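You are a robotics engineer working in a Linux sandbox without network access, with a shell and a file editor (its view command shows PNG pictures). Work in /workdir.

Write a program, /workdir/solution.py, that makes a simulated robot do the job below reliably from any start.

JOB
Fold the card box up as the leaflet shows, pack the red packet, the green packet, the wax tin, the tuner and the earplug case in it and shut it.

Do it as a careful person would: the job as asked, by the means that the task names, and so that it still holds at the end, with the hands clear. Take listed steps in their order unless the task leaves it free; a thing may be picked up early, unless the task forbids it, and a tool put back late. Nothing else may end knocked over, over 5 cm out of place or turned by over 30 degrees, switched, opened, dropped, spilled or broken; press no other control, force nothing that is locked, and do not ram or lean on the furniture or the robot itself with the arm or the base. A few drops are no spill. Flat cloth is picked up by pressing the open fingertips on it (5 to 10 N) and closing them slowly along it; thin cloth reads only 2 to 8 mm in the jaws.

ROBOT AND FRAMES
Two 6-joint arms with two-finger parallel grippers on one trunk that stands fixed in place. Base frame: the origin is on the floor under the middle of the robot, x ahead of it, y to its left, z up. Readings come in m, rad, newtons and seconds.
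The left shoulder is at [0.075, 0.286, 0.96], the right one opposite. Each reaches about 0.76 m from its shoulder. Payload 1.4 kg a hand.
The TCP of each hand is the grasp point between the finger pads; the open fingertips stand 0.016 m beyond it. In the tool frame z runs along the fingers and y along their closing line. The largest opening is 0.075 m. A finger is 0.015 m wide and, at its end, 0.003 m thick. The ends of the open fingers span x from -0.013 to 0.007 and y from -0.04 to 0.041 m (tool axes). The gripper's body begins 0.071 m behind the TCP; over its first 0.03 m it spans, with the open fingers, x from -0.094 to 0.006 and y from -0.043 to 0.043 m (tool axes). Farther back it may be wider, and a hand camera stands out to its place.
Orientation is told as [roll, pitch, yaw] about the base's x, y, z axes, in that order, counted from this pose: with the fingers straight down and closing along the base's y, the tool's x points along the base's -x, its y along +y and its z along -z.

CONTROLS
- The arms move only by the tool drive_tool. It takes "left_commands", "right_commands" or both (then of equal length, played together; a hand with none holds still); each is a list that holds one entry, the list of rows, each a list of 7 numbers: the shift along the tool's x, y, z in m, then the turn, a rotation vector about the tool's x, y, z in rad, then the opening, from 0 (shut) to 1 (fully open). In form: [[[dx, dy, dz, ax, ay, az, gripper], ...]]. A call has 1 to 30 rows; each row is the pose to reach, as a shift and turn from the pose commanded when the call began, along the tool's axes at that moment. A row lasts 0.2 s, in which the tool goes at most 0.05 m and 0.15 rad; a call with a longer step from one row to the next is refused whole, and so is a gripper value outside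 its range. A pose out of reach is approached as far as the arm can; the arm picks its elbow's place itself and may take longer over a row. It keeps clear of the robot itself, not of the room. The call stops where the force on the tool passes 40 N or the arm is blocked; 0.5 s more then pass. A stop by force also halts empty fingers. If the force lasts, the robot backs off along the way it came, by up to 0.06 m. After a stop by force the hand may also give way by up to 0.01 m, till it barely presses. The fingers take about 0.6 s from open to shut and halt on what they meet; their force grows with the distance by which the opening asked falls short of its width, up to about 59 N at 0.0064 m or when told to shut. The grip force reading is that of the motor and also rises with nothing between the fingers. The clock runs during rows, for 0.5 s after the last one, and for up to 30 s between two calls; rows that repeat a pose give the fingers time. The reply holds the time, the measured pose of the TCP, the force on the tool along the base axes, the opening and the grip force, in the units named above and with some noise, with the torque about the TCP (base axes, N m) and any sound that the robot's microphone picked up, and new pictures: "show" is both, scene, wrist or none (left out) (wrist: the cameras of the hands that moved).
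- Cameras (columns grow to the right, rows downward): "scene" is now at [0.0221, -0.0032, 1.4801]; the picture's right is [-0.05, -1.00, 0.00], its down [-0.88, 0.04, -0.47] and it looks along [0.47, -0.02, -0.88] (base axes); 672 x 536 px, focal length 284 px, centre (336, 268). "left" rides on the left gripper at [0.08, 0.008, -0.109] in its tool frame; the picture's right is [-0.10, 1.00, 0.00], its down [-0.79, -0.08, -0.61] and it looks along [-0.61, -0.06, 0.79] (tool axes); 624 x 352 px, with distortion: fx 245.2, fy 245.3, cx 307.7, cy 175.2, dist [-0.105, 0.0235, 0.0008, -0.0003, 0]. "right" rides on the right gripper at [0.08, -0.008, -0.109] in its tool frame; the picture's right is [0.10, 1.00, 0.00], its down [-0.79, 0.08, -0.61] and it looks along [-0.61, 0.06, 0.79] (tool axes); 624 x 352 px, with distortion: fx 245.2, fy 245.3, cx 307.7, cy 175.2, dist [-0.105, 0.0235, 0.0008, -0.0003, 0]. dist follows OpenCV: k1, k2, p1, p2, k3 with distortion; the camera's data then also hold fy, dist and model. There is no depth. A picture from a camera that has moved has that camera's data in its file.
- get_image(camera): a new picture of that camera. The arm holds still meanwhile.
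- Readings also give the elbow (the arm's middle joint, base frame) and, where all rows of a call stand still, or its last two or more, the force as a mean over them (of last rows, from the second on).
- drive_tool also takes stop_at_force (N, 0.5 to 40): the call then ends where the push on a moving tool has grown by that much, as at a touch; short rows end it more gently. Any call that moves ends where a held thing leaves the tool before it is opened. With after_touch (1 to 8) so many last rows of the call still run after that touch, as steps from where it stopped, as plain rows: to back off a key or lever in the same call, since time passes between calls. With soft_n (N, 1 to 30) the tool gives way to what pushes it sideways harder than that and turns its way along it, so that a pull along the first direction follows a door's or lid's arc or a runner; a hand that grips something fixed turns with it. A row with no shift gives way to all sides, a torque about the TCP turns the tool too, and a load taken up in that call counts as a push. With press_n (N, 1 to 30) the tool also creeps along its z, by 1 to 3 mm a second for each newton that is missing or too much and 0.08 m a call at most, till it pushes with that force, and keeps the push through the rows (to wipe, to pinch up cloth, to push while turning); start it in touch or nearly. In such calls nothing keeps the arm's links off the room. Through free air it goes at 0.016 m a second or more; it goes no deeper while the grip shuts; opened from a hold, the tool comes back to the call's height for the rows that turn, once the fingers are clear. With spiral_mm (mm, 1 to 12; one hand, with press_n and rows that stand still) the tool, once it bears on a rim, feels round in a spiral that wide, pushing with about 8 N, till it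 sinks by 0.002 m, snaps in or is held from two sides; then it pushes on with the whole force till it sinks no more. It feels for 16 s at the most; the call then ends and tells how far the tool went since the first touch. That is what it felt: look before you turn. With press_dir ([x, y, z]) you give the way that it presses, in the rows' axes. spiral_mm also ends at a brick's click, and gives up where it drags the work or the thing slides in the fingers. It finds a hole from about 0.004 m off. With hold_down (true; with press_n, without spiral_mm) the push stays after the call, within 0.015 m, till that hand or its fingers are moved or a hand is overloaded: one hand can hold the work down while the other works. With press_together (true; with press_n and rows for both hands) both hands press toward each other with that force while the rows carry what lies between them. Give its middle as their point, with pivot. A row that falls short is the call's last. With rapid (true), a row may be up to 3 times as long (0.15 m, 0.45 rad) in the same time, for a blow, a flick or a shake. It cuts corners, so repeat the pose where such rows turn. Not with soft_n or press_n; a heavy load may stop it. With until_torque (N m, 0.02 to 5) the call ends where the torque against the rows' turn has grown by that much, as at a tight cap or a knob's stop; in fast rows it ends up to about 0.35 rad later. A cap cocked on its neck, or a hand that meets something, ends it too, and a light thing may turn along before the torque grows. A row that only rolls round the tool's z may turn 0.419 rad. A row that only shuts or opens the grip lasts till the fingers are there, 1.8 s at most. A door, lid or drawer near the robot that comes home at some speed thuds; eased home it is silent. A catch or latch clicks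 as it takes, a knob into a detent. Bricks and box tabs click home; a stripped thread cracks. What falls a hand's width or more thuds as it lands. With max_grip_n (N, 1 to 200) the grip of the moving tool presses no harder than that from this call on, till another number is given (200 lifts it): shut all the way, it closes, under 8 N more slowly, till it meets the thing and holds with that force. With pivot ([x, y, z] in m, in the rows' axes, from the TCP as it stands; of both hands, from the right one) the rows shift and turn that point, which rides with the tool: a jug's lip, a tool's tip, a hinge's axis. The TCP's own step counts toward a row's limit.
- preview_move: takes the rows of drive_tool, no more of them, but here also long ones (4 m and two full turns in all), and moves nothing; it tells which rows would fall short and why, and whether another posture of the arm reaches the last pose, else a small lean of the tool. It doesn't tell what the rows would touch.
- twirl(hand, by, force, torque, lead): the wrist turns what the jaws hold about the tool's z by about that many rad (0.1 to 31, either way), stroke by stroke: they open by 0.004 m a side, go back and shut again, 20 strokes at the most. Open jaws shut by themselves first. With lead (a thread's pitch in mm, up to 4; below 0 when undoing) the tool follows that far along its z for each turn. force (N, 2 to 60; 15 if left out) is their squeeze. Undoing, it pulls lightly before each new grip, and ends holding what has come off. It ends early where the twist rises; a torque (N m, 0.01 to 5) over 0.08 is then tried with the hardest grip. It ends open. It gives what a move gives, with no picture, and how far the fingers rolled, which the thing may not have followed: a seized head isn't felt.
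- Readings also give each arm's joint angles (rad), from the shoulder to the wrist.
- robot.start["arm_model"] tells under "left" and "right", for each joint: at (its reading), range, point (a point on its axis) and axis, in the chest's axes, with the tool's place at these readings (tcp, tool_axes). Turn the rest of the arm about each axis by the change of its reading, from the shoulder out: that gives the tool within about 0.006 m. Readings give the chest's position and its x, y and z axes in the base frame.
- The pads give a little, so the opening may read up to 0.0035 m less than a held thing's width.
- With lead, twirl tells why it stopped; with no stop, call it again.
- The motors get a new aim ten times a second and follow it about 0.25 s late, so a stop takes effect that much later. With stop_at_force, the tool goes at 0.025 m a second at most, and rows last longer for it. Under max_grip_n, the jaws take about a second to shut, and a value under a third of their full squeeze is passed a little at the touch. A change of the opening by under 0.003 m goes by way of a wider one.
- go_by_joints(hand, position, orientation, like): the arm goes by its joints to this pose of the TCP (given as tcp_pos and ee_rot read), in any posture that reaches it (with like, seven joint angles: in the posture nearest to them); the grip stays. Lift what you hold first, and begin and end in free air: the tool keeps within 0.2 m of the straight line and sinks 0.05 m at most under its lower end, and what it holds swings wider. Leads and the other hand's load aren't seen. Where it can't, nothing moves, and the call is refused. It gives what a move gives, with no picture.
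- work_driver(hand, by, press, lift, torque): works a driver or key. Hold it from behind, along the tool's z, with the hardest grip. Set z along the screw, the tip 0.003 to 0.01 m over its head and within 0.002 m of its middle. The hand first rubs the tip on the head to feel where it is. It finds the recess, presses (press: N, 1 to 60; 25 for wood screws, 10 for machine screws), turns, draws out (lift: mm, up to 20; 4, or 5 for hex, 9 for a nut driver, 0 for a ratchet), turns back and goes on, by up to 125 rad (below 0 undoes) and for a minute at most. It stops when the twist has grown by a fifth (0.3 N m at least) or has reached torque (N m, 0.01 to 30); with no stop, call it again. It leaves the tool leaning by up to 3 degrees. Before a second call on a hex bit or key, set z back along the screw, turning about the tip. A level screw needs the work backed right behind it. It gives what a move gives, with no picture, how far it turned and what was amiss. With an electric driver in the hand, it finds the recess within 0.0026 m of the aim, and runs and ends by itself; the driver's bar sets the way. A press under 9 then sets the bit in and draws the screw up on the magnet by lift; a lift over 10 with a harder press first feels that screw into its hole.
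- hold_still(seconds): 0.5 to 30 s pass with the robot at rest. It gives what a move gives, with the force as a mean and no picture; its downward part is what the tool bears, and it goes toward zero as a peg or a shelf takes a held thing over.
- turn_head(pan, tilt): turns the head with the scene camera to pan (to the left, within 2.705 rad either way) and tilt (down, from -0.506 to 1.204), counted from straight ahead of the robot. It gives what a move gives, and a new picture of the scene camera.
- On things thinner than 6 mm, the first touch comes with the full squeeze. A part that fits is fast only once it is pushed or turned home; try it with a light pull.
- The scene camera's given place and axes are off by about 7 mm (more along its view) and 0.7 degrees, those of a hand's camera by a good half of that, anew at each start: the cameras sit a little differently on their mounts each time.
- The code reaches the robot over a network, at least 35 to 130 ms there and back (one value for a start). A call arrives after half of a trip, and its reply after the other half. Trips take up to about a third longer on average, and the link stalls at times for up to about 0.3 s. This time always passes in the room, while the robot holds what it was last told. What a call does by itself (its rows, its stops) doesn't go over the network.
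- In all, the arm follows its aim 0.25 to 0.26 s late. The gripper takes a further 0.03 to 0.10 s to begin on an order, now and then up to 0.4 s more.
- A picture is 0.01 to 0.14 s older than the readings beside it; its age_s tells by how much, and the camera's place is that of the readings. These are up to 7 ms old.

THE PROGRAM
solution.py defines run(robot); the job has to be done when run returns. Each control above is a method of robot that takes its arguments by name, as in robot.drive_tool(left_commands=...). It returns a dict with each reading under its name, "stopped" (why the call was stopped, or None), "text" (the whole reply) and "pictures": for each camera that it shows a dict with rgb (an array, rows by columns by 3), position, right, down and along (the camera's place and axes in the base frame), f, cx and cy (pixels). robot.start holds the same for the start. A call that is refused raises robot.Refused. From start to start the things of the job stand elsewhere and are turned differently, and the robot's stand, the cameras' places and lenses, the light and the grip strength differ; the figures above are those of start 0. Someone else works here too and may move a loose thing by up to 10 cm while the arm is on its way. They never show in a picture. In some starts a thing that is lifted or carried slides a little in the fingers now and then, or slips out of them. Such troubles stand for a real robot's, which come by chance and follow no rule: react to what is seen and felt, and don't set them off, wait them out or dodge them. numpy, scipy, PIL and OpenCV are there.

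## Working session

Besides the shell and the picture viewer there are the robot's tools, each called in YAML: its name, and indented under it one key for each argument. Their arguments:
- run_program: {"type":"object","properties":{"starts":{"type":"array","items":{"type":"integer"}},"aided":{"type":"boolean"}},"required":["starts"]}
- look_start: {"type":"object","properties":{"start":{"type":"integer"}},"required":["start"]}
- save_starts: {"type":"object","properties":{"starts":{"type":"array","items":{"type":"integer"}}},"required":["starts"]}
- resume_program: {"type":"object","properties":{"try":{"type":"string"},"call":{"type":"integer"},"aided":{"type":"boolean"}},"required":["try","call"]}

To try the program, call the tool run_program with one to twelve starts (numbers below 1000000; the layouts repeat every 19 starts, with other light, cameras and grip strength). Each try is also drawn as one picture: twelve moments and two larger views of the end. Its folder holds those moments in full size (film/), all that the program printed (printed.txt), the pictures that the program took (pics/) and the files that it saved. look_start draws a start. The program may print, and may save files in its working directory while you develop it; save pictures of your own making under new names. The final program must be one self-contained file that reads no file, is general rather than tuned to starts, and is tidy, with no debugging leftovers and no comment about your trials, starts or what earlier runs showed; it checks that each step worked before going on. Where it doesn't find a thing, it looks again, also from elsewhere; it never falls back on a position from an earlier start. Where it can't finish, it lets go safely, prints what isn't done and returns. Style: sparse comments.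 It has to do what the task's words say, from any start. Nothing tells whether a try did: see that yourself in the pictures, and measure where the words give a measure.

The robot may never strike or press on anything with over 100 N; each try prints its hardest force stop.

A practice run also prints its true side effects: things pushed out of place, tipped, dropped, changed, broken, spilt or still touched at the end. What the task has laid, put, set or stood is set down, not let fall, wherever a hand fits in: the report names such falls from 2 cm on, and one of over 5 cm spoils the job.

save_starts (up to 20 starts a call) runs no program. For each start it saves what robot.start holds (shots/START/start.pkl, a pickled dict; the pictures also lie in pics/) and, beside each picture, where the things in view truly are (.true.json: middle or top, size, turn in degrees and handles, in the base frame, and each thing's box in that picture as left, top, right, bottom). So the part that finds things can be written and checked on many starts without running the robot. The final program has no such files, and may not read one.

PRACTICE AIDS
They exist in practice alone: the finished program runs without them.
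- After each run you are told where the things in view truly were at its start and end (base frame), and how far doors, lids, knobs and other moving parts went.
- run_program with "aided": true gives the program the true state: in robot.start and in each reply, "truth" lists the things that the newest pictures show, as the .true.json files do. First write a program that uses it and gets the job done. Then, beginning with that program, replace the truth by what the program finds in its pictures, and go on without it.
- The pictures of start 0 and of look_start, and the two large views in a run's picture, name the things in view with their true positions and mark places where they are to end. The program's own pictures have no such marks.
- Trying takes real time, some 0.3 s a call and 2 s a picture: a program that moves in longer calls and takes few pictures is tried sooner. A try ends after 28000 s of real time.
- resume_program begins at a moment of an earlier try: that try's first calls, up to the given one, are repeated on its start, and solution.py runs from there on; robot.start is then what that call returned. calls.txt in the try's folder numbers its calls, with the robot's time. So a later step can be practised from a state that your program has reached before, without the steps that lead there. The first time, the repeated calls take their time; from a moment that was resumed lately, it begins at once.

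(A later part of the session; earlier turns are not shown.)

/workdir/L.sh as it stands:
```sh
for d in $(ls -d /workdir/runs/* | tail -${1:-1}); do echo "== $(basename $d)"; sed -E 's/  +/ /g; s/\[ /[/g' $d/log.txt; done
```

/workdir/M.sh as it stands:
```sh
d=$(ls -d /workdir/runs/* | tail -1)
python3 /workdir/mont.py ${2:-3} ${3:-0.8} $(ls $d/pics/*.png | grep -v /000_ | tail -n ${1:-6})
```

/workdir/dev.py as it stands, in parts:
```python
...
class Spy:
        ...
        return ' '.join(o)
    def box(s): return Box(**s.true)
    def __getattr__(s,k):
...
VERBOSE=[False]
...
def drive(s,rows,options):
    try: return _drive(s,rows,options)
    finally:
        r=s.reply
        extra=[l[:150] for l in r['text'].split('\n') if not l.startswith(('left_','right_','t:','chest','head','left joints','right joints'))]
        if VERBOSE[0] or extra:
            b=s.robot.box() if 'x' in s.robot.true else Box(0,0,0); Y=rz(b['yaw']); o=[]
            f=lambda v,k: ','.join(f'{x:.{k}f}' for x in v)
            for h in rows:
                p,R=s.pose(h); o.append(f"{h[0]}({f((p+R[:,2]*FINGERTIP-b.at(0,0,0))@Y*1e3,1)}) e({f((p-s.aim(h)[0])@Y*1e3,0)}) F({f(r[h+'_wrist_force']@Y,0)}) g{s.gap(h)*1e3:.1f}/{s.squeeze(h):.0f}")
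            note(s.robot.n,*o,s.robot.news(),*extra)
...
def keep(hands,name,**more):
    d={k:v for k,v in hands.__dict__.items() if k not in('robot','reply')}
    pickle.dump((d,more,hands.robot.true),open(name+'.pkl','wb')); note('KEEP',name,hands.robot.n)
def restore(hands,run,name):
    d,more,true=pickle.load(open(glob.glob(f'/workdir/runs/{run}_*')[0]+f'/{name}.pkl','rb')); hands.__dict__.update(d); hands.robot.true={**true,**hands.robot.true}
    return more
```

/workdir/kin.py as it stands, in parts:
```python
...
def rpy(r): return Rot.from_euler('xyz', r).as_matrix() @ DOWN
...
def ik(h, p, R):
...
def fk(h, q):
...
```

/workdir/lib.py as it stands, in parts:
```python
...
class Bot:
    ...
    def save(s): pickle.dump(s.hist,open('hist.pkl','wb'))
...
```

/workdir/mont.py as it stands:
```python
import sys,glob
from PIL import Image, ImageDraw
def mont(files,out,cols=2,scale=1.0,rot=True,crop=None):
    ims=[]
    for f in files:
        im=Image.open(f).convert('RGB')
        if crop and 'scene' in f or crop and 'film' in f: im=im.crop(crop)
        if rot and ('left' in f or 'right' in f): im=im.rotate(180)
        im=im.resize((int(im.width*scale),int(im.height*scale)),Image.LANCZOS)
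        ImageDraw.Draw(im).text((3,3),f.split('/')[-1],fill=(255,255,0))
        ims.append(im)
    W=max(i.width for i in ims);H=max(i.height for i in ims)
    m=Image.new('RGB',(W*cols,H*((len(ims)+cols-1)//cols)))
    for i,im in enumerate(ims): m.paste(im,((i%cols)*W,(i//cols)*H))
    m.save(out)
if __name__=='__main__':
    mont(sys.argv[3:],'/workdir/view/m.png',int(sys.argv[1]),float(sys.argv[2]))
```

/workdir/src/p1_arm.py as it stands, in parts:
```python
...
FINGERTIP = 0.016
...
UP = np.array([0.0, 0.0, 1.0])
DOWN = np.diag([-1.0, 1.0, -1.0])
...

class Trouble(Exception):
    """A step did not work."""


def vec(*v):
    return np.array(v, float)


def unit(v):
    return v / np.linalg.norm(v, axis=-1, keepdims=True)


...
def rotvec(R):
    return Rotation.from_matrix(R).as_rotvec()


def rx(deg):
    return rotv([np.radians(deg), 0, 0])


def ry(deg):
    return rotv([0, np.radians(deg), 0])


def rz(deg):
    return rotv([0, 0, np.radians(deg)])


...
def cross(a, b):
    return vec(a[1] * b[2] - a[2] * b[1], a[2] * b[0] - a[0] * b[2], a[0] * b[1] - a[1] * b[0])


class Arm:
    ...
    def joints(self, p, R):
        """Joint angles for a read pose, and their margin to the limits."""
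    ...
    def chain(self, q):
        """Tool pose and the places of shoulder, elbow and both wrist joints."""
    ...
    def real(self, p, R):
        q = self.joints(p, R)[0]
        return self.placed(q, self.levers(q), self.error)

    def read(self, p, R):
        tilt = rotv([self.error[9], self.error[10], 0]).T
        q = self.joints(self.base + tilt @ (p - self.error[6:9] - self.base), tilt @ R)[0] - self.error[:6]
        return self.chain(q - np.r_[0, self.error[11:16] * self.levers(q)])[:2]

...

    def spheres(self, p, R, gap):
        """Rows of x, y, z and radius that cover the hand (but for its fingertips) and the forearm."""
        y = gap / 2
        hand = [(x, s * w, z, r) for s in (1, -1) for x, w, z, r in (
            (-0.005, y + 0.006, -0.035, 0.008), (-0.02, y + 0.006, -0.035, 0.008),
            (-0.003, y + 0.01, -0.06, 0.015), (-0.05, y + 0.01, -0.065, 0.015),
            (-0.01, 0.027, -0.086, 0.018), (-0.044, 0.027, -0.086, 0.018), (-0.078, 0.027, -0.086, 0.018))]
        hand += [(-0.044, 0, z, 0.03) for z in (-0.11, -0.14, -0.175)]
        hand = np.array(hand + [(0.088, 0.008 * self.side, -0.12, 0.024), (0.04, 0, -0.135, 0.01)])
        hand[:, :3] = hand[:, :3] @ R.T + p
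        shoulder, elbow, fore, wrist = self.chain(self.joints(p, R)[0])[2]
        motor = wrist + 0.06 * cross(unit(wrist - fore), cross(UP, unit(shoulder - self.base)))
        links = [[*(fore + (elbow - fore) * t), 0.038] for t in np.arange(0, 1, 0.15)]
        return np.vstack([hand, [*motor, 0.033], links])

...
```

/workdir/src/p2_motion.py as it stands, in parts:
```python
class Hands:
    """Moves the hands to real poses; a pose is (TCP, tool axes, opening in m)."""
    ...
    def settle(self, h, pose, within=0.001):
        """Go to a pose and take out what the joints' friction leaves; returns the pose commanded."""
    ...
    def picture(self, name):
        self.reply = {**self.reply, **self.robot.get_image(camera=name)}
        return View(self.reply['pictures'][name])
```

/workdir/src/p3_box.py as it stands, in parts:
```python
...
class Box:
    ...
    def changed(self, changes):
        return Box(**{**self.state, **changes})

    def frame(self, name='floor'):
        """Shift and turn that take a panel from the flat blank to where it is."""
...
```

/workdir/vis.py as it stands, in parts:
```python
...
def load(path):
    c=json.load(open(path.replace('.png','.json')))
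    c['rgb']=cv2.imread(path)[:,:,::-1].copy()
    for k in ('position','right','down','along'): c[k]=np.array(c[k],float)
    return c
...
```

```bash
cd /workdir && python3 - <<'E'
s=open('dev.py').read()
s=s.replace("    def box(s): return Box(**s.true)","""    gauge=None
    def setgauge(s,box): s.gauge=(vec(s.true['x'],s.true['y'],0),vec(box['x'],box['y'],0),box['yaw']-s.true['yaw'])
    def box(s):
        b=Box(**s.true)
        if s.gauge is None: return b
        a,c,d=s.gauge;p=c+rz(d)@(vec(b['x'],b['y'],0)-a)
        return b.changed(dict(x=p[0],y=p[1],yaw=b['yaw']+d))""")
s=s.replace("pickle.dump((d,more,hands.robot.true)","more['gauge']=hands.robot.gauge; pickle.dump((d,more,hands.robot.true)")
s=s.replace("    return more","    hands.robot.gauge=more.get('gauge')\n    if hands.robot.gauge is None and 'x' in hands.robot.true: hands.robot.setgauge(more['box'])\n    return more")
s=s.replace("SHORT={","SHORT={'left wing':'lw','right wing':'rw',")
open('dev.py','w').write(s)
E
cat > exp.py <<'E'
from dev import *
def main(robot):
    H=Hands(robot); box=restore(H,'021_start6'[:3]+'*6'[:0] if 0 else '021','cal')['box']
E
sed -i "s#glob.glob(f'/workdir/runs/{run}_\*')\[0\]#glob.glob(f'/workdir/runs/{run}*')[0]#" dev.py
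cat > exp.py <<'E'
from dev import *
def main(robot):
    H=Hands(robot); box=restore(H,'021_start6','cal')['box']; VERBOSE[0]=1
    h='left'
    def P(x,y,z,g,l=0):
        R=rz(box['yaw'])@ry(l)@rz(90)@DOWN
        return box.at(x,y,z)-R[:,2]*FINGERTIP,R,g/1e3
    y=85
    for F in (8,14,20):
        H.go(h,P(-116,y,60,52),P(-116,y,12,52))
        p,R,g=H.settle(h,P(-116,y,9,52))
        H.picture(h)
        H.go(h,(p-UP*.018,R,g),speed=0.04)
        H.go(h,(p-UP*.018,R,.02),max_grip_n=F,wait=4)
        H.picture(h)
        H.go(h,P(-115,y,0,20))
        for a in (10,20,30,40,50):
            q=vec(-91.5,y,1.5)+ry(a)@vec(-23.2,0,-1.5)
            H.go(h,P(*q,20,a),turn=0.4)
            if H.gap(h)<.03: break
        H.go(h,P(*q,50,a))
        H.go(h,P(*(q+ry(a)@vec(0,0,30)),50,a),show='wrist')
        box=robot.box()
        if box['left side']>8: break
E
```

```text
(no output)
```

resume_program:
  try: "021_start6"
  call: 44
  aided: true

```text
start 6: the program ran to its end; ended at 120 s after 35 calls; force stops 0; side effects: none; picture: runs/022_start6/film.png
truly, at the start (base frame, m): card box middle [0.347, 0.179, 0.721], turned -74.0 degrees; red packet middle [0.553, -0.138, 0.734], turned -120.0 degrees; card box inside top [0.349, 0.179, 0.723], turned -74.0 degrees; green packet middle [0.509, -0.216, 0.734], turned -120.0 degrees; wax tin middle [0.494, -0.102, 0.734], turned -120.0 degrees; tuner middle [0.449, -0.18, 0.734], turned -120.0 degrees; earplug case middle [0.412, -0.108, 0.734], turned -120.0 degrees; card box right side middle [0.379, 0.069, 0.721], turned to 0.0 degrees (shut 90.0, open 0.0); card box back wall middle [0.438, 0.205, 0.721], turned to -0.0 degrees (shut 90.0, open 0.0); card box right back ear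 middle [0.469, 0.095, 0.721], turned to 0.0 degrees (shut 90.0, open 0.0); card box front wall middle [0.257, 0.152, 0.721], turned to -0.0 degrees (shut 90.0, open 0.0); card box right front ear middle [0.286, 0.042, 0.721], turned to -0.0 degrees (shut 90.0, open 0.0); card box wall top middle [0.232, 0.145, 0.721], turned to -0.0 degrees (shut 90.0, open 0.0); card box left side middle [0.316, 0.288, 0.721], turned to 0.0 degrees (shut 90.0, open 0.0); card box inner wall middle [0.207, 0.138, 0.721], turned to 0.0 degrees (shut 90.0, open 0.0); card box lid middle [0.523, 0.229, 0.721], turned to 0.0 degrees (shut 90.0, open 0.0)
truly, at the end (base frame, m): card box middle [0.352, 0.148, 0.722], turned -76.0 degrees; red packet middle [0.553, -0.138, 0.734], turned -120.0 degrees; card box inside top [0.353, 0.148, 0.723], turned -76.0 degrees; green packet middle [0.509, -0.216, 0.734], turned -120.0 degrees; wax tin middle [0.494, -0.102, 0.734], turned -120.0 degrees; tuner middle [0.449, -0.18, 0.734], turned -120.0 degrees; earplug case middle [0.412, -0.108, 0.734], turned -120.0 degrees; card box left back ear middle [0.415, 0.281, 0.722], turned to 0.0 degrees (shut 90.0, open 0.0); card box left side middle [0.324, 0.259, 0.722], turned to 0.0 degrees (shut 90.0, open 0.0); card box left lid wing middle [0.507, 0.294, 0.722], turned to 0.1 degrees (shut 90.0, open 0.0); card box back wall middle [0.443, 0.171, 0.722], turned to 0.0 degrees (shut 90.0, open 0.0); card box lid middle [0.529, 0.193, 0.722], turned to -0.0 degrees (shut 90.0, open 0.0); card box left front ear middle [0.23, 0.235, 0.722], turned to 0.0 degrees (shut 90.0, open 0.0); card box front wall middle [0.26, 0.125, 0.722], turned to -0.0 degrees (shut 90.0, open 0.0); card box lid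 flap middle [0.611, 0.213, 0.721], turned to -0.0 degrees (shut 90.0, open 0.0); card box wall top middle [0.235, 0.118, 0.722], turned to 0.0 degrees (shut 90.0, open 0.0)
truly, parts that move: card box right side turns from 90 (shut) to 0 (open) degrees: 0 at the start, 0 to 0 on the way, 0 at the end; card box back wall turns from 90 (shut) to 0 (open) degrees: -0 at the start, -0 to -0 on the way, 0 at the end; card box right back ear turns from 90 (shut) to 0 (open) degrees: 0 at the start, 0 to 0.1 on the way, 0.1 at the end; card box front wall turns from 90 (shut) to 0 (open) degrees: -0 at the start, -0 to -0 on the way, -0 at the end; card box right front ear turns from 90 (shut) to 0 (open) degrees: -0 at the start, -0 to -0 on the way, -0 at the end; card box wall top turns from 90 (shut) to 0 (open) degrees: -0 at the start, -0 to -0 on the way, 0 at the end; card box left side turns from 90 (shut) to 0 (open) degrees: 0 at the start, 0 to 0.1 on the way, 0 at the end; card box inner wall turns from 90 (shut) to 0 (open) degrees: 0 at the start, 0 to 0 on the way, 0 at the end
```

```bash
cd /workdir && sh L.sh; sh M.sh 6 3 0.8
```

```text
== 022_start6
1 l(-117.2,87.0,14.0) e(-1,2,2) F(-0,-1,2) g52.0/0 x=347 y=179 yaw=-74
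2 l(-116.7,84.9,9.9) e(-1,-0,1) F(-1,-1,2) g52.0/0 
3 l(-116.7,84.4,9.0) e(-1,-1,1) F(-1,-1,0) g52.0/0 
5 l(-116.7,84.3,2.2) e(-1,-1,12) F(-1,-3,9) g51.8/0 
6 l(-113.3,84.4,1.9) e(1,-0,12) F(-2,-3,8) g41.2/6 
8 l(-117.9,84.1,3.3) e(-1,-0,3) F(-2,-3,3) g29.4/0 y=177
9 l(-117.2,84.2,6.0) e(-1,-0,2) F(-2,-3,1) g19.7/0 
10 l(-128.9,86.1,8.7) e(-5,-0,5) F(-1,0,2) g50.4/0 y=170
11 l(-122.4,82.7,29.4) e(-4,-4,-4) F(-0,0,-2) g50.4/0 
12 l(-115.6,85.1,14.4) e(0,-0,2) F(-1,-3,2) g52.4/0 
13 l(-116.1,84.3,9.9) e(0,-1,1) F(-0,-4,3) g52.4/0 
14 l(-115.9,84.2,8.6) e(0,-1,0) F(0,-2,1) g52.4/0 
16 l(-115.8,84.4,2.3) e(0,-1,12) F(-1,-4,8) g52.4/0 
17 l(-120.2,85.5,2.7) e(0,1,12) F(-1,4,6) g21.5/1 x=350 y=166
19 l(-119.8,85.3,3.4) e(-0,1,3) F(-1,2,3) g19.9/1 
20 l(-120.2,84.3,5.7) e(-1,0,2) F(-2,-5,2) g19.7/0 
21 l(-131.5,83.9,8.2) e(-4,1,4) F(-1,-0,2) g49.8/0 y=159
22 l(-125.6,79.4,29.5) e(-3,-4,-4) F(1,0,-2) g49.8/0 
23 l(-115.5,85.3,12.3) e(1,0,0) F(-1,-5,2) g53.4/0 
24 l(-114.8,86.4,9.7) e(1,1,1) F(2,4,-2) g53.4/0 
25 l(-116.0,83.3,9.0) e(1,-1,0) F(0,2,-1) g53.4/0 
26 l(-116.6,84.1,8.8) e(0,-1,0) F(-0,-1,1) g53.4/0 
27 l(-115.6,85.2,8.9) e(1,-1,0) F(-0,-3,0) g53.4/0 
29 l(-115.3,87.1,2.3) e(1,1,12) F(-2,-2,7) g52.0/0 
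30 l(-122.5,86.8,2.6) e(0,2,12) F(0,1,7) g20.0/1 y=154 yaw=-76
32 l(-122.3,86.6,3.5) e(-1,2,4) F(-0,2,2) g19.9/1 
33 l(-121.0,84.1,6.2) e(-0,-0,2) F(0,-0,-0) g20.0/0 
34 l(-129.7,84.3,8.5) e(-2,-1,4) F(-1,-2,2) g50.2/0 x=352 y=148
35 l(-126.3,81.1,30.8) e(-4,-4,-3) F(1,3,-2) g50.2/0 
```

```bash
cd /workdir && python3 - <<'E'
import pickle
H=pickle.load(open('runs/022_start6/hist.pkl','rb'))
for t in H[0][2]['truth']:
    if 'card box ' in t['name']: print(t);break
print([t for t in H[0][2]['truth'] if 'ear' in t['name'] and 'card' in t['name']][0])
from PIL import Image
import glob
F=sorted(glob.glob('runs/022_start6/pics/*left.png'));print(F)
F=F[-9:-7]
m=Image.new('RGB',(1600,700))
for i,f in enumerate(F): m.paste(Image.open(f).rotate(180).crop((220,110,420,285)).resize((800,700),Image.LANCZOS),(800*i,0))
m.save('view/m.png')
E
```

```text
{'name': 'card box inside', 'top': [0.349, 0.179, 0.723], 'size': [0.156, 0.106], 'yaw': -74.0}
{'name': 'card box left back ear', 'centre': [0.406, 0.314, 0.721], 'handles': [[0.426, 0.31, 0.721]], 'moves': 'turns', 'axis': [0.28, -0.96, 0.0], 'pivot': [0.381, 0.308, 0.721], 'now': 0.0, 'shut_open': [90.0, 0.0]}
['runs/022_start6/pics/060_left.png', 'runs/022_start6/pics/064_left.png', 'runs/022_start6/pics/068_left.png', 'runs/022_start6/pics/073_left.png', 'runs/022_start6/pics/077_left.png', 'runs/022_start6/pics/081_left.png', 'runs/022_start6/pics/089_left.png', 'runs/022_start6/pics/092_left.png', 'runs/022_start6/pics/097_left.png']
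```

View /workdir/view/m.png

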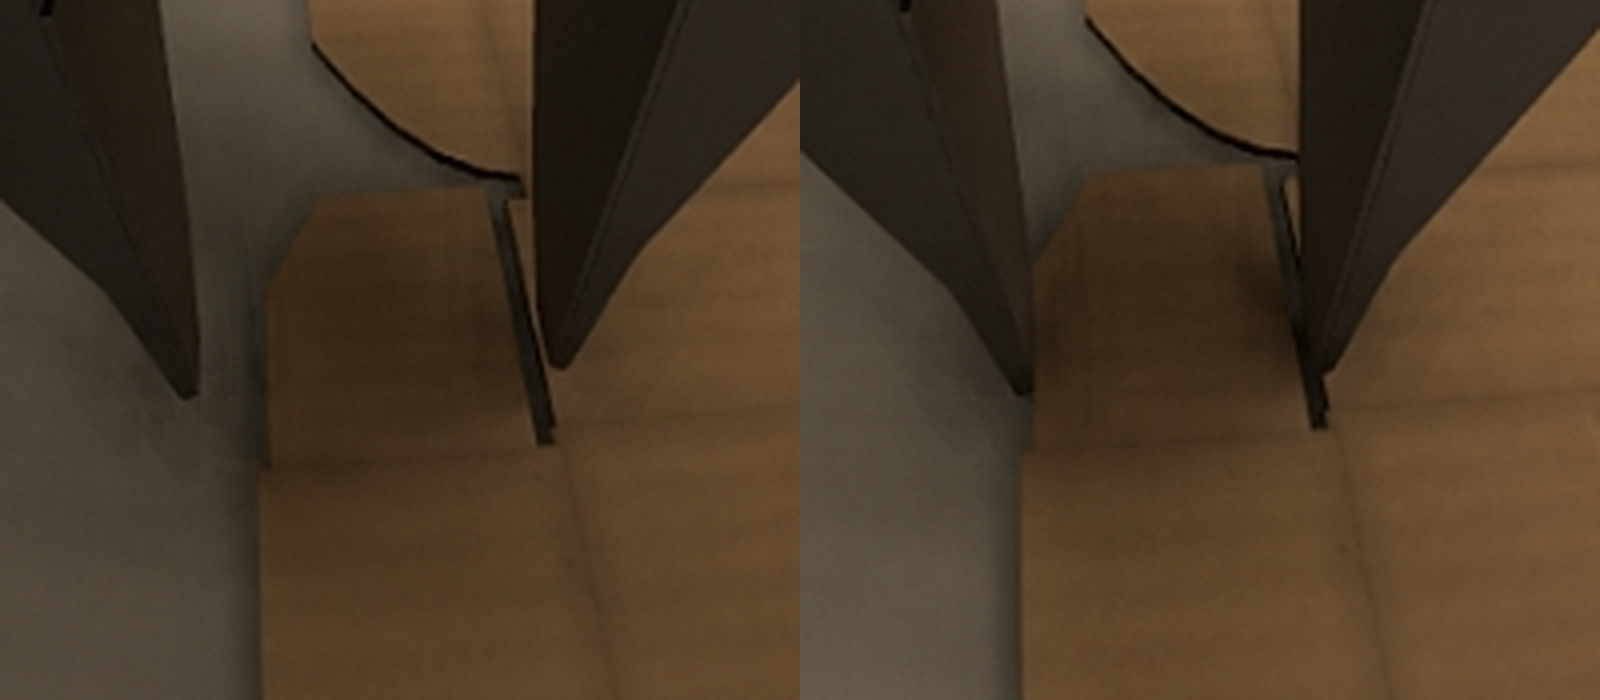

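```bash
cd /workdir && cat > old/t9.py <<'E'
import pickle,sys
sys.path.insert(0,'.')
from kin import *
np.set_printoptions(suppress=True,precision=2,linewidth=200)
OFF={'left':np.radians([0.1,0.03,0.57,-0.91,0.59,1.99]),'right':np.radians([-1.31,0.59,0.03,0.97,-0.99,1.07])}
for h in OFF:
    E=[];T=[]
    for run in ('008_start1','009_start1','016_start1'):
      for n,cmd,r in pickle.load(open(f'runs/{run}/hist.pkl','rb')):
        if r['stopped'] or 'out of reach' in r['text']: break
        if h+'_wrist_force' not in r: continue
        qc=ik(h,*cmd[h][:2])[0]-OFF[h];q=ik(h,np.array(r[h+'_tcp_pos']),rpy(r[h+'_ee_rot']))[0]
        p,R,_=fk(h,q);J=[]
        for d in np.eye(6)*1e-5:
            p2,R2,_=fk(h,q+d);J.append(np.r_[p2-p,Rot.from_matrix(R2@R.T).as_rotvec()]/1e-5)
        T.append(-np.array(J)@np.r_[r[h+'_wrist_force'],r[h+'_wrist_torque']]);E.append(qc-q)
    E=np.array(E);T=np.array(T)
    print(h,len(E),np.array([np.polyfit(E[:,j],T[:,j],1)[0] for j in range(6)]),np.array([np.corrcoef(E[:,j],T[:,j])[0,1] for j in range(6)]))
E
python3 old/t9.py
```

```text
left 109 [58.6  53.66 79.69 13.9  12.06 10.78] [0.93 0.79 0.77 0.77 0.94 0.89]
right 109 [ 62.86 114.14  78.06  -2.09   8.54  13.8 ] [ 0.89  0.93  0.83 -0.2   0.9   0.79]
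```

```bash
cd /workdir && python3 - <<'E'
s=open('src/p1_arm.py').read()
s=s.replace('''    def spheres(self''','''    def pushing(self, pose, force, at, torque=np.zeros(3)):
        """The pose to command so that the soft arm stays at this one while it pushes with a force at a point."""
        p, R, gap = pose
        q = self.joints(p, R)[0]
        give = np.zeros(6)
        for j, step in enumerate(np.eye(6) * 1e-5):
            moved, turned, _ = self.chain(q + step)
            spin = rotvec(turned @ R.T)
            give[j] = (force @ (moved - p + cross(spin, at - p)) + torque @ spin) / 1e-5 / STIFFNESS[j]
        return (*self.chain(q + give)[:2], gap)

    def spheres(self''')
s=s.replace("\n\n\nclass Trouble","\nSTIFFNESS = np.array([80.0, 80.0, 80.0, 11.0, 11.0, 11.0])\n\n\nclass Trouble")
open('src/p1_arm.py','w').write(s)
E
cat > exp.py <<'E'
from dev import *
def main(robot):
    H=Hands(robot); box=restore(H,'021_start6','cal')['box']; VERBOSE[0]=1
    h='left';arm=H.arms[h]
    def P(d,a,N,T=0,L=52.2,dz=0,sq=0):
        I=box.at(-109,68.5-d,3+dz);O=box.at(*(vec(-109,68.5,1.5+dz)+rx(a)@vec(0,L,-1.2)))
        y=unit(I-O);x=rz(box['yaw'])@vec(1,0,0);R=np.c_[x,y,cross(x,y)]
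        pose=((I+O)/2-R[:,2]*FINGERTIP,R,np.linalg.norm(O-I)-sq/1e3)
        return arm.pushing(pose,-UP*N+rz(box['yaw'])@vec(0,-T,0),I)
    for N in (18,28):
        H.go(h,P(12,0,0,L=60,dz=60),P(12,0,0,L=60,dz=8))
        H.go(h,P(12,0,5,L=60),speed=0.04)
        H.go(h,P(12,0,N,3,sq=2),speed=0.04,wait=1,show='wrist')
        for d,a in ((9,8),(6,20),(3,35),(0,45)):
            H.go(h,P(d,a,N,3,sq=2+a/50),turn=0.3)
        H.picture(h)
        H.go(h,P(0,a,0,L=65))
        H.go(h,P(0,a,0,L=65,dz=50),show='wrist')
        box=robot.box()
        if box['left back ear']>8: break
E
```

```text
(no output)
```

resume_program:
  try: "021_start6"
  call: 44
  aided: true

```text
start 6: the program ran to its end; ended at 104 s after 20 calls; force stops 3, the hardest at 52 N; side effects: none; picture: runs/023_start6/film.png
truly, at the start (base frame, m): card box middle [0.347, 0.179, 0.721], turned -74.0 degrees; red packet middle [0.553, -0.138, 0.734], turned -120.0 degrees; card box inside top [0.349, 0.179, 0.723], turned -74.0 degrees; green packet middle [0.509, -0.216, 0.734], turned -120.0 degrees; wax tin middle [0.494, -0.102, 0.734], turned -120.0 degrees; tuner middle [0.449, -0.18, 0.734], turned -120.0 degrees; earplug case middle [0.412, -0.108, 0.734], turned -120.0 degrees; card box right side middle [0.379, 0.069, 0.721], turned to 0.0 degrees (shut 90.0, open 0.0); card box back wall middle [0.438, 0.205, 0.721], turned to -0.0 degrees (shut 90.0, open 0.0); card box right back ear middle [0.469, 0.095, 0.721], turned to 0.0 degrees (shut 90.0, open 0.0); card box front wall middle [0.257, 0.152, 0.721], turned to -0.0 degrees (shut 90.0, open 0.0); card box right front ear middle [0.286, 0.042, 0.721], turned to -0.0 degrees (shut 90.0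, open 0.0); card box wall top middle [0.232, 0.145, 0.721], turned to -0.0 degrees (shut 90.0, open 0.0); card box left side middle [0.316, 0.288, 0.721], turned to 0.0 degrees (shut 90.0, open 0.0); card box inner wall middle [0.207, 0.138, 0.721], turned to 0.0 degrees (shut 90.0, open 0.0); card box lid middle [0.523, 0.229, 0.721], turned to 0.0 degrees (shut 90.0, open 0.0)
truly, at the end (base frame, m): card box middle [0.365, 0.177, 0.721], turned -75.0 degrees; red packet middle [0.553, -0.138, 0.734], turned -120.0 degrees; card box inside top [0.367, 0.178, 0.723], turned -75.0 degrees; green packet middle [0.509, -0.216, 0.734], turned -120.0 degrees; wax tin middle [0.494, -0.102, 0.734], turned -120.0 degrees; tuner middle [0.449, -0.18, 0.734], turned -120.0 degrees; earplug case middle [0.412, -0.108, 0.734], turned -120.0 degrees; card box left back ear middle [0.427, 0.311, 0.723], turned to 3.2 degrees (shut 90.0, open 0.0); card box left side middle [0.336, 0.288, 0.721], turned to -0.0 degrees (shut 90.0, open 0.0); card box back wall middle [0.457, 0.202, 0.721], turned to 0.0 degrees (shut 90.0, open 0.0); card box left lid wing middle [0.518, 0.326, 0.722], turned to 0.0 degrees (shut 90.0, open 0.0); card box left front ear middle [0.243, 0.262, 0.722], turned to 0.3 degrees (shut 90.0, open 0.0); card box lid middle [0.543, 0.224, 0.722], turned to 0.0 degrees (shut 90.0, open 0.0); card box front wall middle [0.274, 0.153, 0.722], turned to 0.0 degrees (shut 90.0, open 0.0); card box wall top middle [0.249, 0.146, 0.722], turned to -0.0 degrees (shut 90.0, open 0.0); card box right back ear middle [0.485, 0.091, 0.722], turned to 0.1 degrees (shut 90.0, open 0.0)
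truly, parts that move: card box right side turns from 90 (shut) to 0 (open) degrees: 0 at the start, 0 to 0 on the way, 0 at the end; card box back wall turns from 90 (shut) to 0 (open) degrees: -0 at the start, -0 to 0.2 on the way, 0 at the end; card box right back ear turns from 90 (shut) to 0 (open) degrees: 0 at the start, 0 to 0.1 on the way, 0.1 at the end; card box front wall turns from 90 (shut) to 0 (open) degrees: -0 at the start, -0 to 0.1 on the way, 0 at the end; card box right front ear turns from 90 (shut) to 0 (open) degrees: -0 at the start, -0 to -0 on the way, -0 at the end; card box wall top turns from 90 (shut) to 0 (open) degrees: -0 at the start, -0 to -0 on the way, -0 at the end; card box left side turns from 90 (shut) to 0 (open) degrees: 0 at the start, -0.1 to 0.2 on the way, -0 at the end; card box inner wall turns from 90 (shut) to 0 (open) degrees: 0 at the start, 0 to 0 on the way, 0 at the end
```

```bash
cd /workdir && sh L.sh; sh M.sh 6 3 0.8
```

```text
== 023_start6
1 l(-109.6,94.4,12.7) e(-1,2,3) F(-1,-1,2) g72.0/0 x=347 y=179 yaw=-74
2 l(-111.6,92.7,1.6) e(1,3,8) F(-1,-1,8) g72.0/0 
3 l(-112.4,87.6,-1.0) e(11,37,28) F(-1,2,19) g64.2/10 
4 l(-113.5,84.0,1.4) e(11,48,28) F(-3,4,19) g61.3/10 lbe=8
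5 l(-113.0,84.9,5.7) e(12,68,32) F(-4,3,23) g54.7/0 x=345 y=177 lbe=3
6 l(-114.1,78.9,9.7) e(13,88,44) F(-7,-2,32) g54.9/0 
7 l(-113.5,85.0,17.6) e(0,0,0) F(1,1,-2) g51.7/0 x=347 stops so far: 1, the hardest at 42 N stopped in row 3 (left hand): the force on the tool passed its limit at 42 N (the readings are from after the stop); the commanded pose is now the mea
9 l(-111.6,90.1,28.8) e(-0,-0,4) F(-2,-1,8) g63.7/0 x=349 stops so far: 1, the hardest at 42 N
10 l(-112.9,78.7,61.2) e(-1,-11,-13) F(-0,1,-3) g63.7/0 stops so far: 1, the hardest at 42 N
11 l(-110.3,82.2,6.7) e(-1,-9,-3) F(-0,-1,6) g71.4/0 lbe=-0 stops so far: 1, the hardest at 42 N
12 l(-110.7,81.9,4.9) e(2,-7,11) F(-2,-2,16) g71.5/0 stops so far: 1, the hardest at 42 N
13 l(-113.1,80.8,-4.5) e(18,39,39) F(-1,-2,32) g61.4/0 stops so far: 1, the hardest at 42 N
14 l(-113.7,73.7,-4.6) e(19,55,34) F(-4,4,29) g58.5/0 lbe=2 stops so far: 1, the hardest at 42 N
15 l(-114.4,69.4,-0.1) e(20,88,37) F(-4,5,31) g54.4/0 stops so far: 1, the hardest at 42 N
16 l(-112.1,73.2,11.9) e(0,0,0) F(-2,-6,13) g51.0/0 lbe=3 stops so far: 2, the hardest at 50 N stopped in row 2 (left hand): the force on the tool passed its limit at 50 N (the readings are from after the stop); the commanded pose is now the mea
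17 l(-113.9,67.5,14.4) e(0,0,0) F(-1,-4,4) g50.1/0 x=351 stops so far: 3, the hardest at 52 N stopped in row 6 (left hand): the force on the tool passed its limit at 52 N (the readings are from after the stop); the commanded pose is now the mea
19 l(-111.9,76.0,28.7) e(3,3,4) F(-2,-4,11) g63.4/0 x=366 stops so far: 3, the hardest at 52 N
20 l(-114.8,68.0,62.2) e(-0,-6,-12) F(-1,-0,-5) g63.5/0 stops so far: 3, the hardest at 52 N
```

```bash
cd /workdir
cat > old/t10.py <<'E'
import sys; sys.path.insert(0,'.')
from dev import *
d,more,true=pickle.load(open('runs/021_start6/cal.pkl','rb'));arm=d['arms']['left'];box=more['box']
def P(d,a,N,T=0,L=52.2,dz=0,sq=0):
    I=box.at(-109,68.5-d,3+dz);O=box.at(*(vec(-109,68.5,1.5+dz)+rx(a)@vec(0,L,-1.2)))
    y=unit(I-O);x=rz(box['yaw'])@vec(1,0,0);R=np.c_[x,y,cross(x,y)]
    pose=((I+O)/2-R[:,2]*FINGERTIP,R,np.linalg.norm(O-I)-sq/1e3)
    return arm.pushing(pose,-UP*N+rz(box['yaw'])@vec(0,-T,0),I),pose
H=pickle.load(open('runs/023_start6/hist.pkl','rb'))
for (c,want),(n,_,r) in zip([P(12,0,5,L=60),P(12,0,18,3),P(9,8,18,3),P(6,20,18,3),P(3,35,18,3)],H[1:]):
    p,R=vec(*r['left_tcp_pos']),Rotation.from_euler('xyz',r['left_ee_rot']).as_matrix()@DOWN
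    q=arm.joints(p,R)[0];qc=arm.joints(*arm.read(*c[:2]))[0];J=[]
    for dd in np.eye(6)*1e-5:
        p2,R2,_=arm.chain(q+dd);J.append(np.r_[p2-p,rotvec(R2@R.T)]/1e-5)
    T=-np.array(J)@np.r_[r['left_wrist_force'],r['left_wrist_torque']]
    print(n,'dq',np.degrees(qc-q),'tau',T,'k',T/(qc-q),'tilt err',np.degrees(rotvec(want[1].T@arm.real(p,R)[1])))
E
python3 old/t10.py
```

```text
2 dq [ 0.2  1.3  0.2 -1.   0.7  0.1] tau [ 0.3  1.9  0.5 -0.5  0.2  0.1] k [ 69.8  82.8 119.   28.   13.6  24.3] tilt err [ 0.2 -0.4 -0.1]
3 dq [ 0.5  4.5  2.3  0.4  3.1 -0. ] tau [ 0.3  6.   3.6  0.3  0.6 -0. ] k [34.9 77.4 90.7 42.8 11.9 25.3] tilt err [-0.1 -0.7  0.2]
4 dq [ 0.9  4.3  2.6  2.5  3.5 -0. ] tau [ 1.1  5.9  4.2  0.7  0.3 -0.1] k [ 71.6  79.8  91.6  17.    4.6 674.6] tilt err [-1.4 -0.2  0.2]
5 dq [ 1.2  4.5  3.2  5.9  2.7 -0.3] tau [ 1.4  7.   5.   1.6  0.2 -0.3] k [66.7 88.7 90.3 16.1  4.1 53.5] tilt err [-2.4 -0.3  0.4]
6 dq [ 1.2  5.6  2.1 11.9  0.5 -0.9] tau [ 1.5  7.8  3.6  2.5 -0.1 -0.2] k [70.6 79.  95.6 12.  -9.  12.5] tilt err [-2.5 -1.1  0.5]
```

```bash
cd /workdir && sed -i 's/STIFFNESS = np.array(\[80.0, 80.0, 80.0, 11.0, 11.0, 11.0\])/STIFFNESS = np.array([80.0, 80.0, 85.0, 12.0, 11.0, 11.0])/' src/p1_arm.py && sed -i "s/'left joints','right joints'))/'left joints','right joints','stops so'))/; s/l\[:150\]/l[:90]/" dev.py && cat > exp.py <<'E'
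from dev import *
def main(robot):
    H=Hands(robot); box=restore(H,'021_start6','cal')['box']; VERBOSE[0]=1
    h='left';arm=H.arms[h]
    def P(x,y,z,g,l=0,N=0,gg=None,m=0):
        R=rz(box['yaw'])@ry(l)@rx(m)@rz(90)@DOWN
        I=box.at(x,y,z)
        return arm.pushing((I+R@[0,g/2e3,-FINGERTIP],R,(gg or g)/1e3),-UP*N,I)
    y=90
    for N,F in ((15,10),(22,14),(28,18)):
        H.go(h,P(-93,y,60,50),P(-93,y,12,50))
        H.settle(h,P(-93,y,7,50))
        H.go(h,P(-93,y,3,50,0,4),speed=0.04)
        H.go(h,P(-93,y,2,50,0,N),speed=0.04)
        H.go(h,P(-94.5,y,1,40.5,0,N,20),max_grip_n=F,wait=4,show='wrist')
        H.go(h,P(-94.5,y,1,40.5,0,0,20),speed=0.05)
        for a in (10,20,30,40,50):
            q=vec(-91.5,y,1.5)+ry(a)@vec(-3,0,0)
            H.go(h,P(*q,40.5,a,0,20),turn=0.4)
            if H.gap(h)<.03: break
        H.go(h,P(*q,40.5,a,0,48))
        H.go(h,P(*(q+ry(a)@vec(0,0,30)),40.5,a,0,48),show='wrist')
        box=robot.box()
        if box['left side']>8: break
E
```

```text
(no output)
```

resume_program:
  try: "021_start6"
  call: 44
  aided: true

```text
start 6: the program ran to its end; ended at 107 s after 26 calls; force stops 0; side effects: kit box left back ear is still touched; kit box back is still touched; picture: runs/024_start6/film.png
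truly, at the start (base frame, m): card box middle [0.347, 0.179, 0.721], turned -74.0 degrees; red packet middle [0.553, -0.138, 0.734], turned -120.0 degrees; card box inside top [0.349, 0.179, 0.723], turned -74.0 degrees; green packet middle [0.509, -0.216, 0.734], turned -120.0 degrees; wax tin middle [0.494, -0.102, 0.734], turned -120.0 degrees; tuner middle [0.449, -0.18, 0.734], turned -120.0 degrees; earplug case middle [0.412, -0.108, 0.734], turned -120.0 degrees; card box right side middle [0.379, 0.069, 0.721], turned to 0.0 degrees (shut 90.0, open 0.0); card box back wall middle [0.438, 0.205, 0.721], turned to -0.0 degrees (shut 90.0, open 0.0); card box right back ear middle [0.469, 0.095, 0.721], turned to 0.0 degrees (shut 90.0, open 0.0); card box front wall middle [0.257, 0.152, 0.721], turned to -0.0 degrees (shut 90.0, open 0.0); card box right front ear middle [0.286, 0.042, 0.721], turned to -0.0 degrees (shut 90.0, open 0.0); card box wall top middle [0.232, 0.145, 0.721], turned to -0.0 degrees (shut 90.0, open 0.0); card box left side middle [0.316, 0.288, 0.721], turned to 0.0 degrees (shut 90.0, open 0.0); card box inner wall middle [0.207, 0.138, 0.721], turned to 0.0 degrees (shut 90.0, open 0.0); card box lid middle [0.523, 0.229, 0.721], turned to 0.0 degrees (shut 90.0, open 0.0)
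truly, at the end (base frame, m): card box middle [0.356, 0.14, 0.733], turned -75.0 degrees; red packet middle [0.553, -0.138, 0.734], turned -120.0 degrees; card box inside top [0.358, 0.14, 0.734], turned -75.0 degrees; green packet middle [0.509, -0.216, 0.734], turned -120.0 degrees; wax tin middle [0.494, -0.102, 0.734], turned -120.0 degrees; tuner middle [0.449, -0.18, 0.734], turned -120.0 degrees; earplug case middle [0.412, -0.108, 0.734], turned -120.0 degrees; card box left back ear middle [0.418, 0.27, 0.753], turned to 2.4 degrees (shut 90.0, open 0.0); card box left side middle [0.327, 0.247, 0.75], turned to 23.1 degrees (shut 90.0, open 0.0); card box left lid wing middle [0.509, 0.288, 0.739], turned to 0.1 degrees (shut 90.0, open 0.0); card box back wall middle [0.447, 0.164, 0.734], turned to -3.2 degrees (shut 90.0, open 0.0); card box lid middle [0.533, 0.187, 0.732], turned to 0.1 degrees (shut 90.0, open 0.0); card box left front ear middle [0.234, 0.223, 0.747], turned to -0.2 degrees (shut 90.0, open 0.0); card box lid flap middle [0.615, 0.208, 0.729], turned to -0.0 degrees (shut 90.0, open 0.0); card box front wall middle [0.265, 0.116, 0.73], turned to 0.8 degrees (shut 90.0, open 0.0); card box right back ear middle [0.475, 0.054, 0.727], turned to 0.0 degrees (shut 90.0, open 0.0)
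truly, parts that move: card box right side turns from 90 (shut) to 0 (open) degrees: 0 at the start, 0 to 0 on the way, 0 at the end; card box back wall turns from 90 (shut) to 0 (open) degrees: -0 at the start, -3.2 to 0.2 on the way, -3.2 at the end; card box right back ear turns from 90 (shut) to 0 (open) degrees: 0 at the start, 0 to 0 on the way, 0 at the end; card box front wall turns from 90 (shut) to 0 (open) degrees: -0 at the start, -0 to 0.8 on the way, 0.8 at the end; card box right front ear turns from 90 (shut) to 0 (open) degrees: -0 at the start, -0 to -0 on the way, -0 at the end; card box wall top turns from 90 (shut) to 0 (open) degrees: -0 at the start, -0 to -0 on the way, -0 at the end; card box left side turns from 90 (shut) to 0 (open) degrees: 0 at the start, 0 to 53.8 on the way, 23.1 at the end; card box inner wall turns from 90 (shut) to 0 (open) degrees: 0 at the start, 0 to 0 on the way, 0 at the end
```

```bash
cd /workdir && sh L.sh; sh M.sh 6 3 0.8
```

```text
== 024_start6
1 l(-118.8,91.2,13.8) e(-1,1,2) F(-1,0,2) g50.0/0 x=347 y=179 yaw=-74
2 l(-118.9,90.1,8.2) e(-1,0,1) F(-1,0,2) g50.0/0 
3 l(-118.2,90.4,7.7) e(-1,0,2) F(-0,-2,1) g50.0/0 
4 l(-120.0,88.5,0.3) e(0,1,4) F(-1,-5,4) g50.0/0 
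5 l(-119.9,88.4,-1.6) e(7,10,22) F(-1,-1,14) g49.8/0 
6 l(-115.8,88.2,-1.8) e(6,10,22) F(-2,-1,13) g39.3/8 
7 l(-114.2,88.7,1.2) e(-0,-1,0) F(1,3,-1) g39.1/6 
8 l(-114.5,88.1,7.1) e(0,0,2) F(-0,0,0) g39.1/6 x=349 ls=8 z=2
9 l(-114.1,88.0,11.1) e(1,-1,2) F(-2,-5,2) g39.1/6 y=177 ls=17
10 l(-106.6,89.3,14.2) e(0,0,0) F(1,3,-1) g28.2/0 x=347 y=182 back=-2 ls=9 lbe=3 stopped in row 3 (left hand): the held thing left the tool; the commanded pose is now the 
11 l(-116.0,89.2,15.2) e(0,-0,2) F(-0,0,1) g48.3/0 x=349 y=175
12 l(-115.6,88.2,35.0) e(-1,-2,-4) F(-0,2,-2) g48.3/0 y=163 z=12 tilt=5
13 l(-117.2,91.4,13.9) e(1,1,2) F(0,1,0) g49.5/0 back=-0 ls=7 lbe=1 z=0 tilt=0
14 l(-117.4,91.1,9.4) e(1,1,2) F(1,0,1) g49.5/0 
15 l(-117.9,89.8,7.3) e(1,1,2) F(0,-0,2) g49.5/0 
16 l(-118.2,88.8,3.2) e(2,2,7) F(-0,-2,4) g49.5/0 
17 l(-118.5,88.6,-0.5) e(14,17,35) F(-1,-1,22) g49.5/0 
18 l(-114.0,88.4,-1.1) e(14,17,35) F(-0,0,22) g40.2/12 
19 l(-113.7,87.8,1.7) e(1,-2,1) F(1,-0,-1) g38.5/13 ls=5 lbe=-0
20 l(-114.8,89.1,7.1) e(-1,-1,2) F(0,3,-1) g38.5/12 ls=14
21 l(-112.6,88.5,11.8) e(1,-1,2) F(-1,0,1) g38.5/13 ls=24
22 l(-111.5,88.8,15.0) e(1,-0,2) F(-1,-2,2) g38.5/13 ls=34
23 l(-108.9,88.8,18.4) e(1,-0,2) F(-3,-2,1) g38.5/12 ls=43
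24 l(-106.0,90.0,21.0) e(1,-0,2) F(-4,-5,3) g38.5/12 back=-2 ls=54
25 l(-108.9,89.3,23.9) e(-0,-0,5) F(-2,-1,2) g47.4/0 y=161 back=-3 ls=24 lid=2 lbe=3
26 l(-108.1,89.9,41.7) e(-1,1,3) F(-6,-4,2) g47.8/0 x=356 y=140 lid=0 z=12 tilt=4
```

```bash
cd /workdir
cat > exp.py <<'E'
from dev import *
def main(robot):
    H=Hands(robot); box=restore(H,'021_start6','cal')['box']; VERBOSE[0]=0
    h='left';arm=H.arms[h]
    def P(x,y,z,g,l=0,N=0,gg=None,m=0):
        R=rz(box['yaw'])@ry(l)@rx(m)@rz(90)@DOWN
        I=box.at(x,y,z)
        return arm.pushing((I+R@[0,g/2e3,-FINGERTIP],R,(gg or g)/1e3),-UP*N,I)
    y=90;N=24;F=14
    H.go(h,P(-93,y,60,50),P(-93,y,12,50))
    H.settle(h,P(-93,y,7,50))
    H.go(h,P(-93,y,3,50,0,4),P(-93,y,2,50,0,N),speed=0.04); VERBOSE[0]=1
    H.go(h,P(-94.5,y,1,40.5,0,N,20),max_grip_n=F,wait=4)
    Q=lambda a: vec(-91.5,y,1.5)+ry(a)@vec(-3,0,0)
    H.go(h,*[P(*Q(a),40.5,a,0,20) for a in (0,10,20,30,40,50,58)],turn=0.4,speed=0.05)
    H.go(h,*[P(*Q(a),40.5,a,0,20) for a in (40,30)],turn=0.4)
    H.go(h,P(*Q(30),44,30),P(*Q(30),48,30))
    H.go(h,P(-93,y,6,52,5))
    H.go(h,P(-93,y,12,52,0))
    H.go(h,P(-93,y,12,52,0,m=10),P(-93,y,12,52,0,m=-8))
    H.go(h,P(-93,y,60,52,0),show='wrist')
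    def G(a,g,d=14,lean=None):
        b=box.changed({'left side':a});p,R=b.frame('left side')
        T=R@ry(-90+(0 if lean is None else lean-a))@rz(90)@DOWN
        return p+R@vec(-91.5-d,20,0)/1e3-T[:,2]*FINGERTIP,T,g/1e3
    for to in (70,90,110,125,140):
        box=robot.box();a=box['left side']
        if a<18: break
        l=max(a,42)
        VERBOSE[0]=0
        H.go(h,G(a,22,65,l),G(a,22,22 if a<42 else 14,l))
        d=22 if a<42 else 14
        H.go(h,G(a,0,d,l),max_grip_n=200,wait=2); VERBOSE[0]=1
        H.go(h,*[G(t,0,d) for t in np.linspace(l,to,6)],wait=1)
        H.go(h,*[G(t,0,d) for t in np.linspace(to,to-20,3)])
        H.go(h,G(to-22,20,d),G(to-22,20,d),G(to-22,20,65),show='wrist')
E
```

```text
(no output)
```

resume_program:
  try: "021_start6"
  call: 44
  aided: true

```text
start 6: the program ran to its end; ended at 106 s after 18 calls; force stops 1, the hardest at 40 N; side effects: none; picture: runs/025_start6/film.png
truly, at the start (base frame, m): card box middle [0.347, 0.179, 0.721], turned -74.0 degrees; red packet middle [0.553, -0.138, 0.734], turned -120.0 degrees; card box inside top [0.349, 0.179, 0.723], turned -74.0 degrees; green packet middle [0.509, -0.216, 0.734], turned -120.0 degrees; wax tin middle [0.494, -0.102, 0.734], turned -120.0 degrees; tuner middle [0.449, -0.18, 0.734], turned -120.0 degrees; earplug case middle [0.412, -0.108, 0.734], turned -120.0 degrees; card box right side middle [0.379, 0.069, 0.721], turned to 0.0 degrees (shut 90.0, open 0.0); card box back wall middle [0.438, 0.205, 0.721], turned to -0.0 degrees (shut 90.0, open 0.0); card box right back ear middle [0.469, 0.095, 0.721], turned to 0.0 degrees (shut 90.0, open 0.0); card box front wall middle [0.257, 0.152, 0.721], turned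 to -0.0 degrees (shut 90.0, open 0.0); card box right front ear middle [0.286, 0.042, 0.721], turned to -0.0 degrees (shut 90.0, open 0.0); card box wall top middle [0.232, 0.145, 0.721], turned to -0.0 degrees (shut 90.0, open 0.0); card box left side middle [0.316, 0.288, 0.721], turned to 0.0 degrees (shut 90.0, open 0.0); card box inner wall middle [0.207, 0.138, 0.721], turned to 0.0 degrees (shut 90.0, open 0.0); card box lid middle [0.523, 0.229, 0.721], turned to 0.0 degrees (shut 90.0, open 0.0)
truly, at the end (base frame, m): card box middle [0.282, 0.164, 0.722], turned -75.0 degrees; red packet middle [0.553, -0.138, 0.734], turned -120.0 degrees; card box inside top [0.284, 0.164, 0.723], turned -75.0 degrees; green packet middle [0.509, -0.216, 0.734], turned -120.0 degrees; wax tin middle [0.494, -0.102, 0.734], turned -120.0 degrees; tuner middle [0.449, -0.18, 0.734], turned -120.0 degrees; earplug case middle [0.412, -0.108, 0.734], turned -120.0 degrees; card box left back ear middle [0.345, 0.294, 0.734], turned to 0.5 degrees (shut 90.0, open 0.0); card box left side middle [0.254, 0.271, 0.734], turned to 32.0 degrees (shut 90.0, open 0.0); card box left lid wing middle [0.436, 0.311, 0.722], turned to 0.0 degrees (shut 90.0, open 0.0); card box back wall middle [0.374, 0.187, 0.722], turned to -0.1 degrees (shut 90.0, open 0.0); card box lid middle [0.46, 0.21, 0.722], turned to 0.1 degrees (shut 90.0, open 0.0); card box front wall middle [0.191, 0.14, 0.722], turned to 0.3 degrees (shut 90.0, open 0.0); card box lid flap middle [0.541, 0.232, 0.722], turned to 0.0 degrees (shut 90.0, open 0.0); card box right back ear middle [0.402, 0.077, 0.722], turned to 0.4 degrees (shut 90.0, open 0.0); card box right side middle [0.311, 0.053, 0.722], turned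 to 1.1 degrees (shut 90.0, open 0.0)
truly, parts that move: card box right side turns from 90 (shut) to 0 (open) degrees: 0 at the start, 0 to 1.1 on the way, 1.1 at the end; card box back wall turns from 90 (shut) to 0 (open) degrees: -0 at the start, -2.7 to 0.3 on the way, -0.1 at the end; card box right back ear turns from 90 (shut) to 0 (open) degrees: 0 at the start, 0 to 0.4 on the way, 0.4 at the end; card box front wall turns from 90 (shut) to 0 (open) degrees: -0 at the start, -0 to 0.6 on the way, 0.3 at the end; card box right front ear turns from 90 (shut) to 0 (open) degrees: -0 at the start, -0 to -0 on the way, -0 at the end; card box wall top turns from 90 (shut) to 0 (open) degrees: -0 at the start, -0 to -0 on the way, -0 at the end; card box left side turns from 90 (shut) to 0 (open) degrees: 0 at the start, 0 to 67 on the way, 32 at the end; card box inner wall turns from 90 (shut) to 0 (open) degrees: 0 at the start, 0 to 0 on the way, -0 at the end
```

```bash
cd /workdir && sh L.sh; sh M.sh 6 3 0.8
```

```text
== 025_start6
5 l(-117.6,88.2,-3.3) e(10,18,35) F(-1,1,23) g45.3/10 x=347 y=179 yaw=-74
6 l(-104.6,88.9,21.9) e(2,1,1) F(-3,-4,3) g38.2/13 back=-3 ls=57 lid=2 lbe=-2
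7 l(-113.2,89.2,13.6) e(1,-0,0) F(3,3,-1) g38.2/13 back=-1 ls=30
8 l(-117.3,90.1,15.6) e(1,-1,1) F(2,2,1) g48.0/0 y=176 ls=28 lid=1 lbe=-1
9 l(-121.6,89.2,6.6) e(0,-2,-2) F(1,1,-1) g52.7/0 ls=23 lbe=-4 z=2
10 l(-121.7,89.5,9.7) e(0,-1,-2) F(1,3,-2) g52.7/0 z=4 tilt=2
11 l(-122.4,87.2,11.9) e(0,-0,-0) F(0,-4,1) g52.7/0 
12 l(-118.0,87.8,57.9) e(1,0,-2) F(0,2,-0) g52.7/0 y=181 z=34 tilt=14
13 l(-104.3,85.0,13.1) e(0,0,0) F(0,-1,-1) g22.7/0 x=285 y=179 back=-0 ls=24 lbe=1 z=0 tilt=0 stopped in row 9 (left hand): the force on the tool passed its limit at 40 N (the readings
15 l(-97.3,85.5,22.5) e(3,-0,0) F(-1,1,-1) g2.1/51 y=162 ls=67 lbe=0
16 l(-103.2,85.9,19.3) e(2,-1,1) F(2,-2,2) g2.1/51 x=282 y=164 ls=49
17 l(-131.6,83.2,48.5) e(3,-4,-1) F(1,-1,-2) g20.1/0 ls=32
18 l(-138.4,55.3,43.6) e(0,0,0) F(2,-1,1) g20.1/0 left hand out of reach, approached as far as the arm can: row 1 (row 1: the arm would meet
ERR p2_motion.py", line 76, in go
 return self.move({h: poses}, **options)
 ~~~~~~~~~^^^^^^^^^^^^^^^^^^^^^^^
 File "/workdir/src/p2_motion.py", line 51, in move
 stopped = self.drive({h: part[i:i + 30] for h, part in rows.items()}, options)
 File "/workdir/dev.py", line 45, in drive
 try: return _drive(s,rows,options)
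 ~~~~~~^^^^^^^^^^^^^^^^
 File "/workdir/src/p2_motion.py", line 72, in drive
 raise Trouble('a move fell short')
dev.Trouble: a move fell short
```

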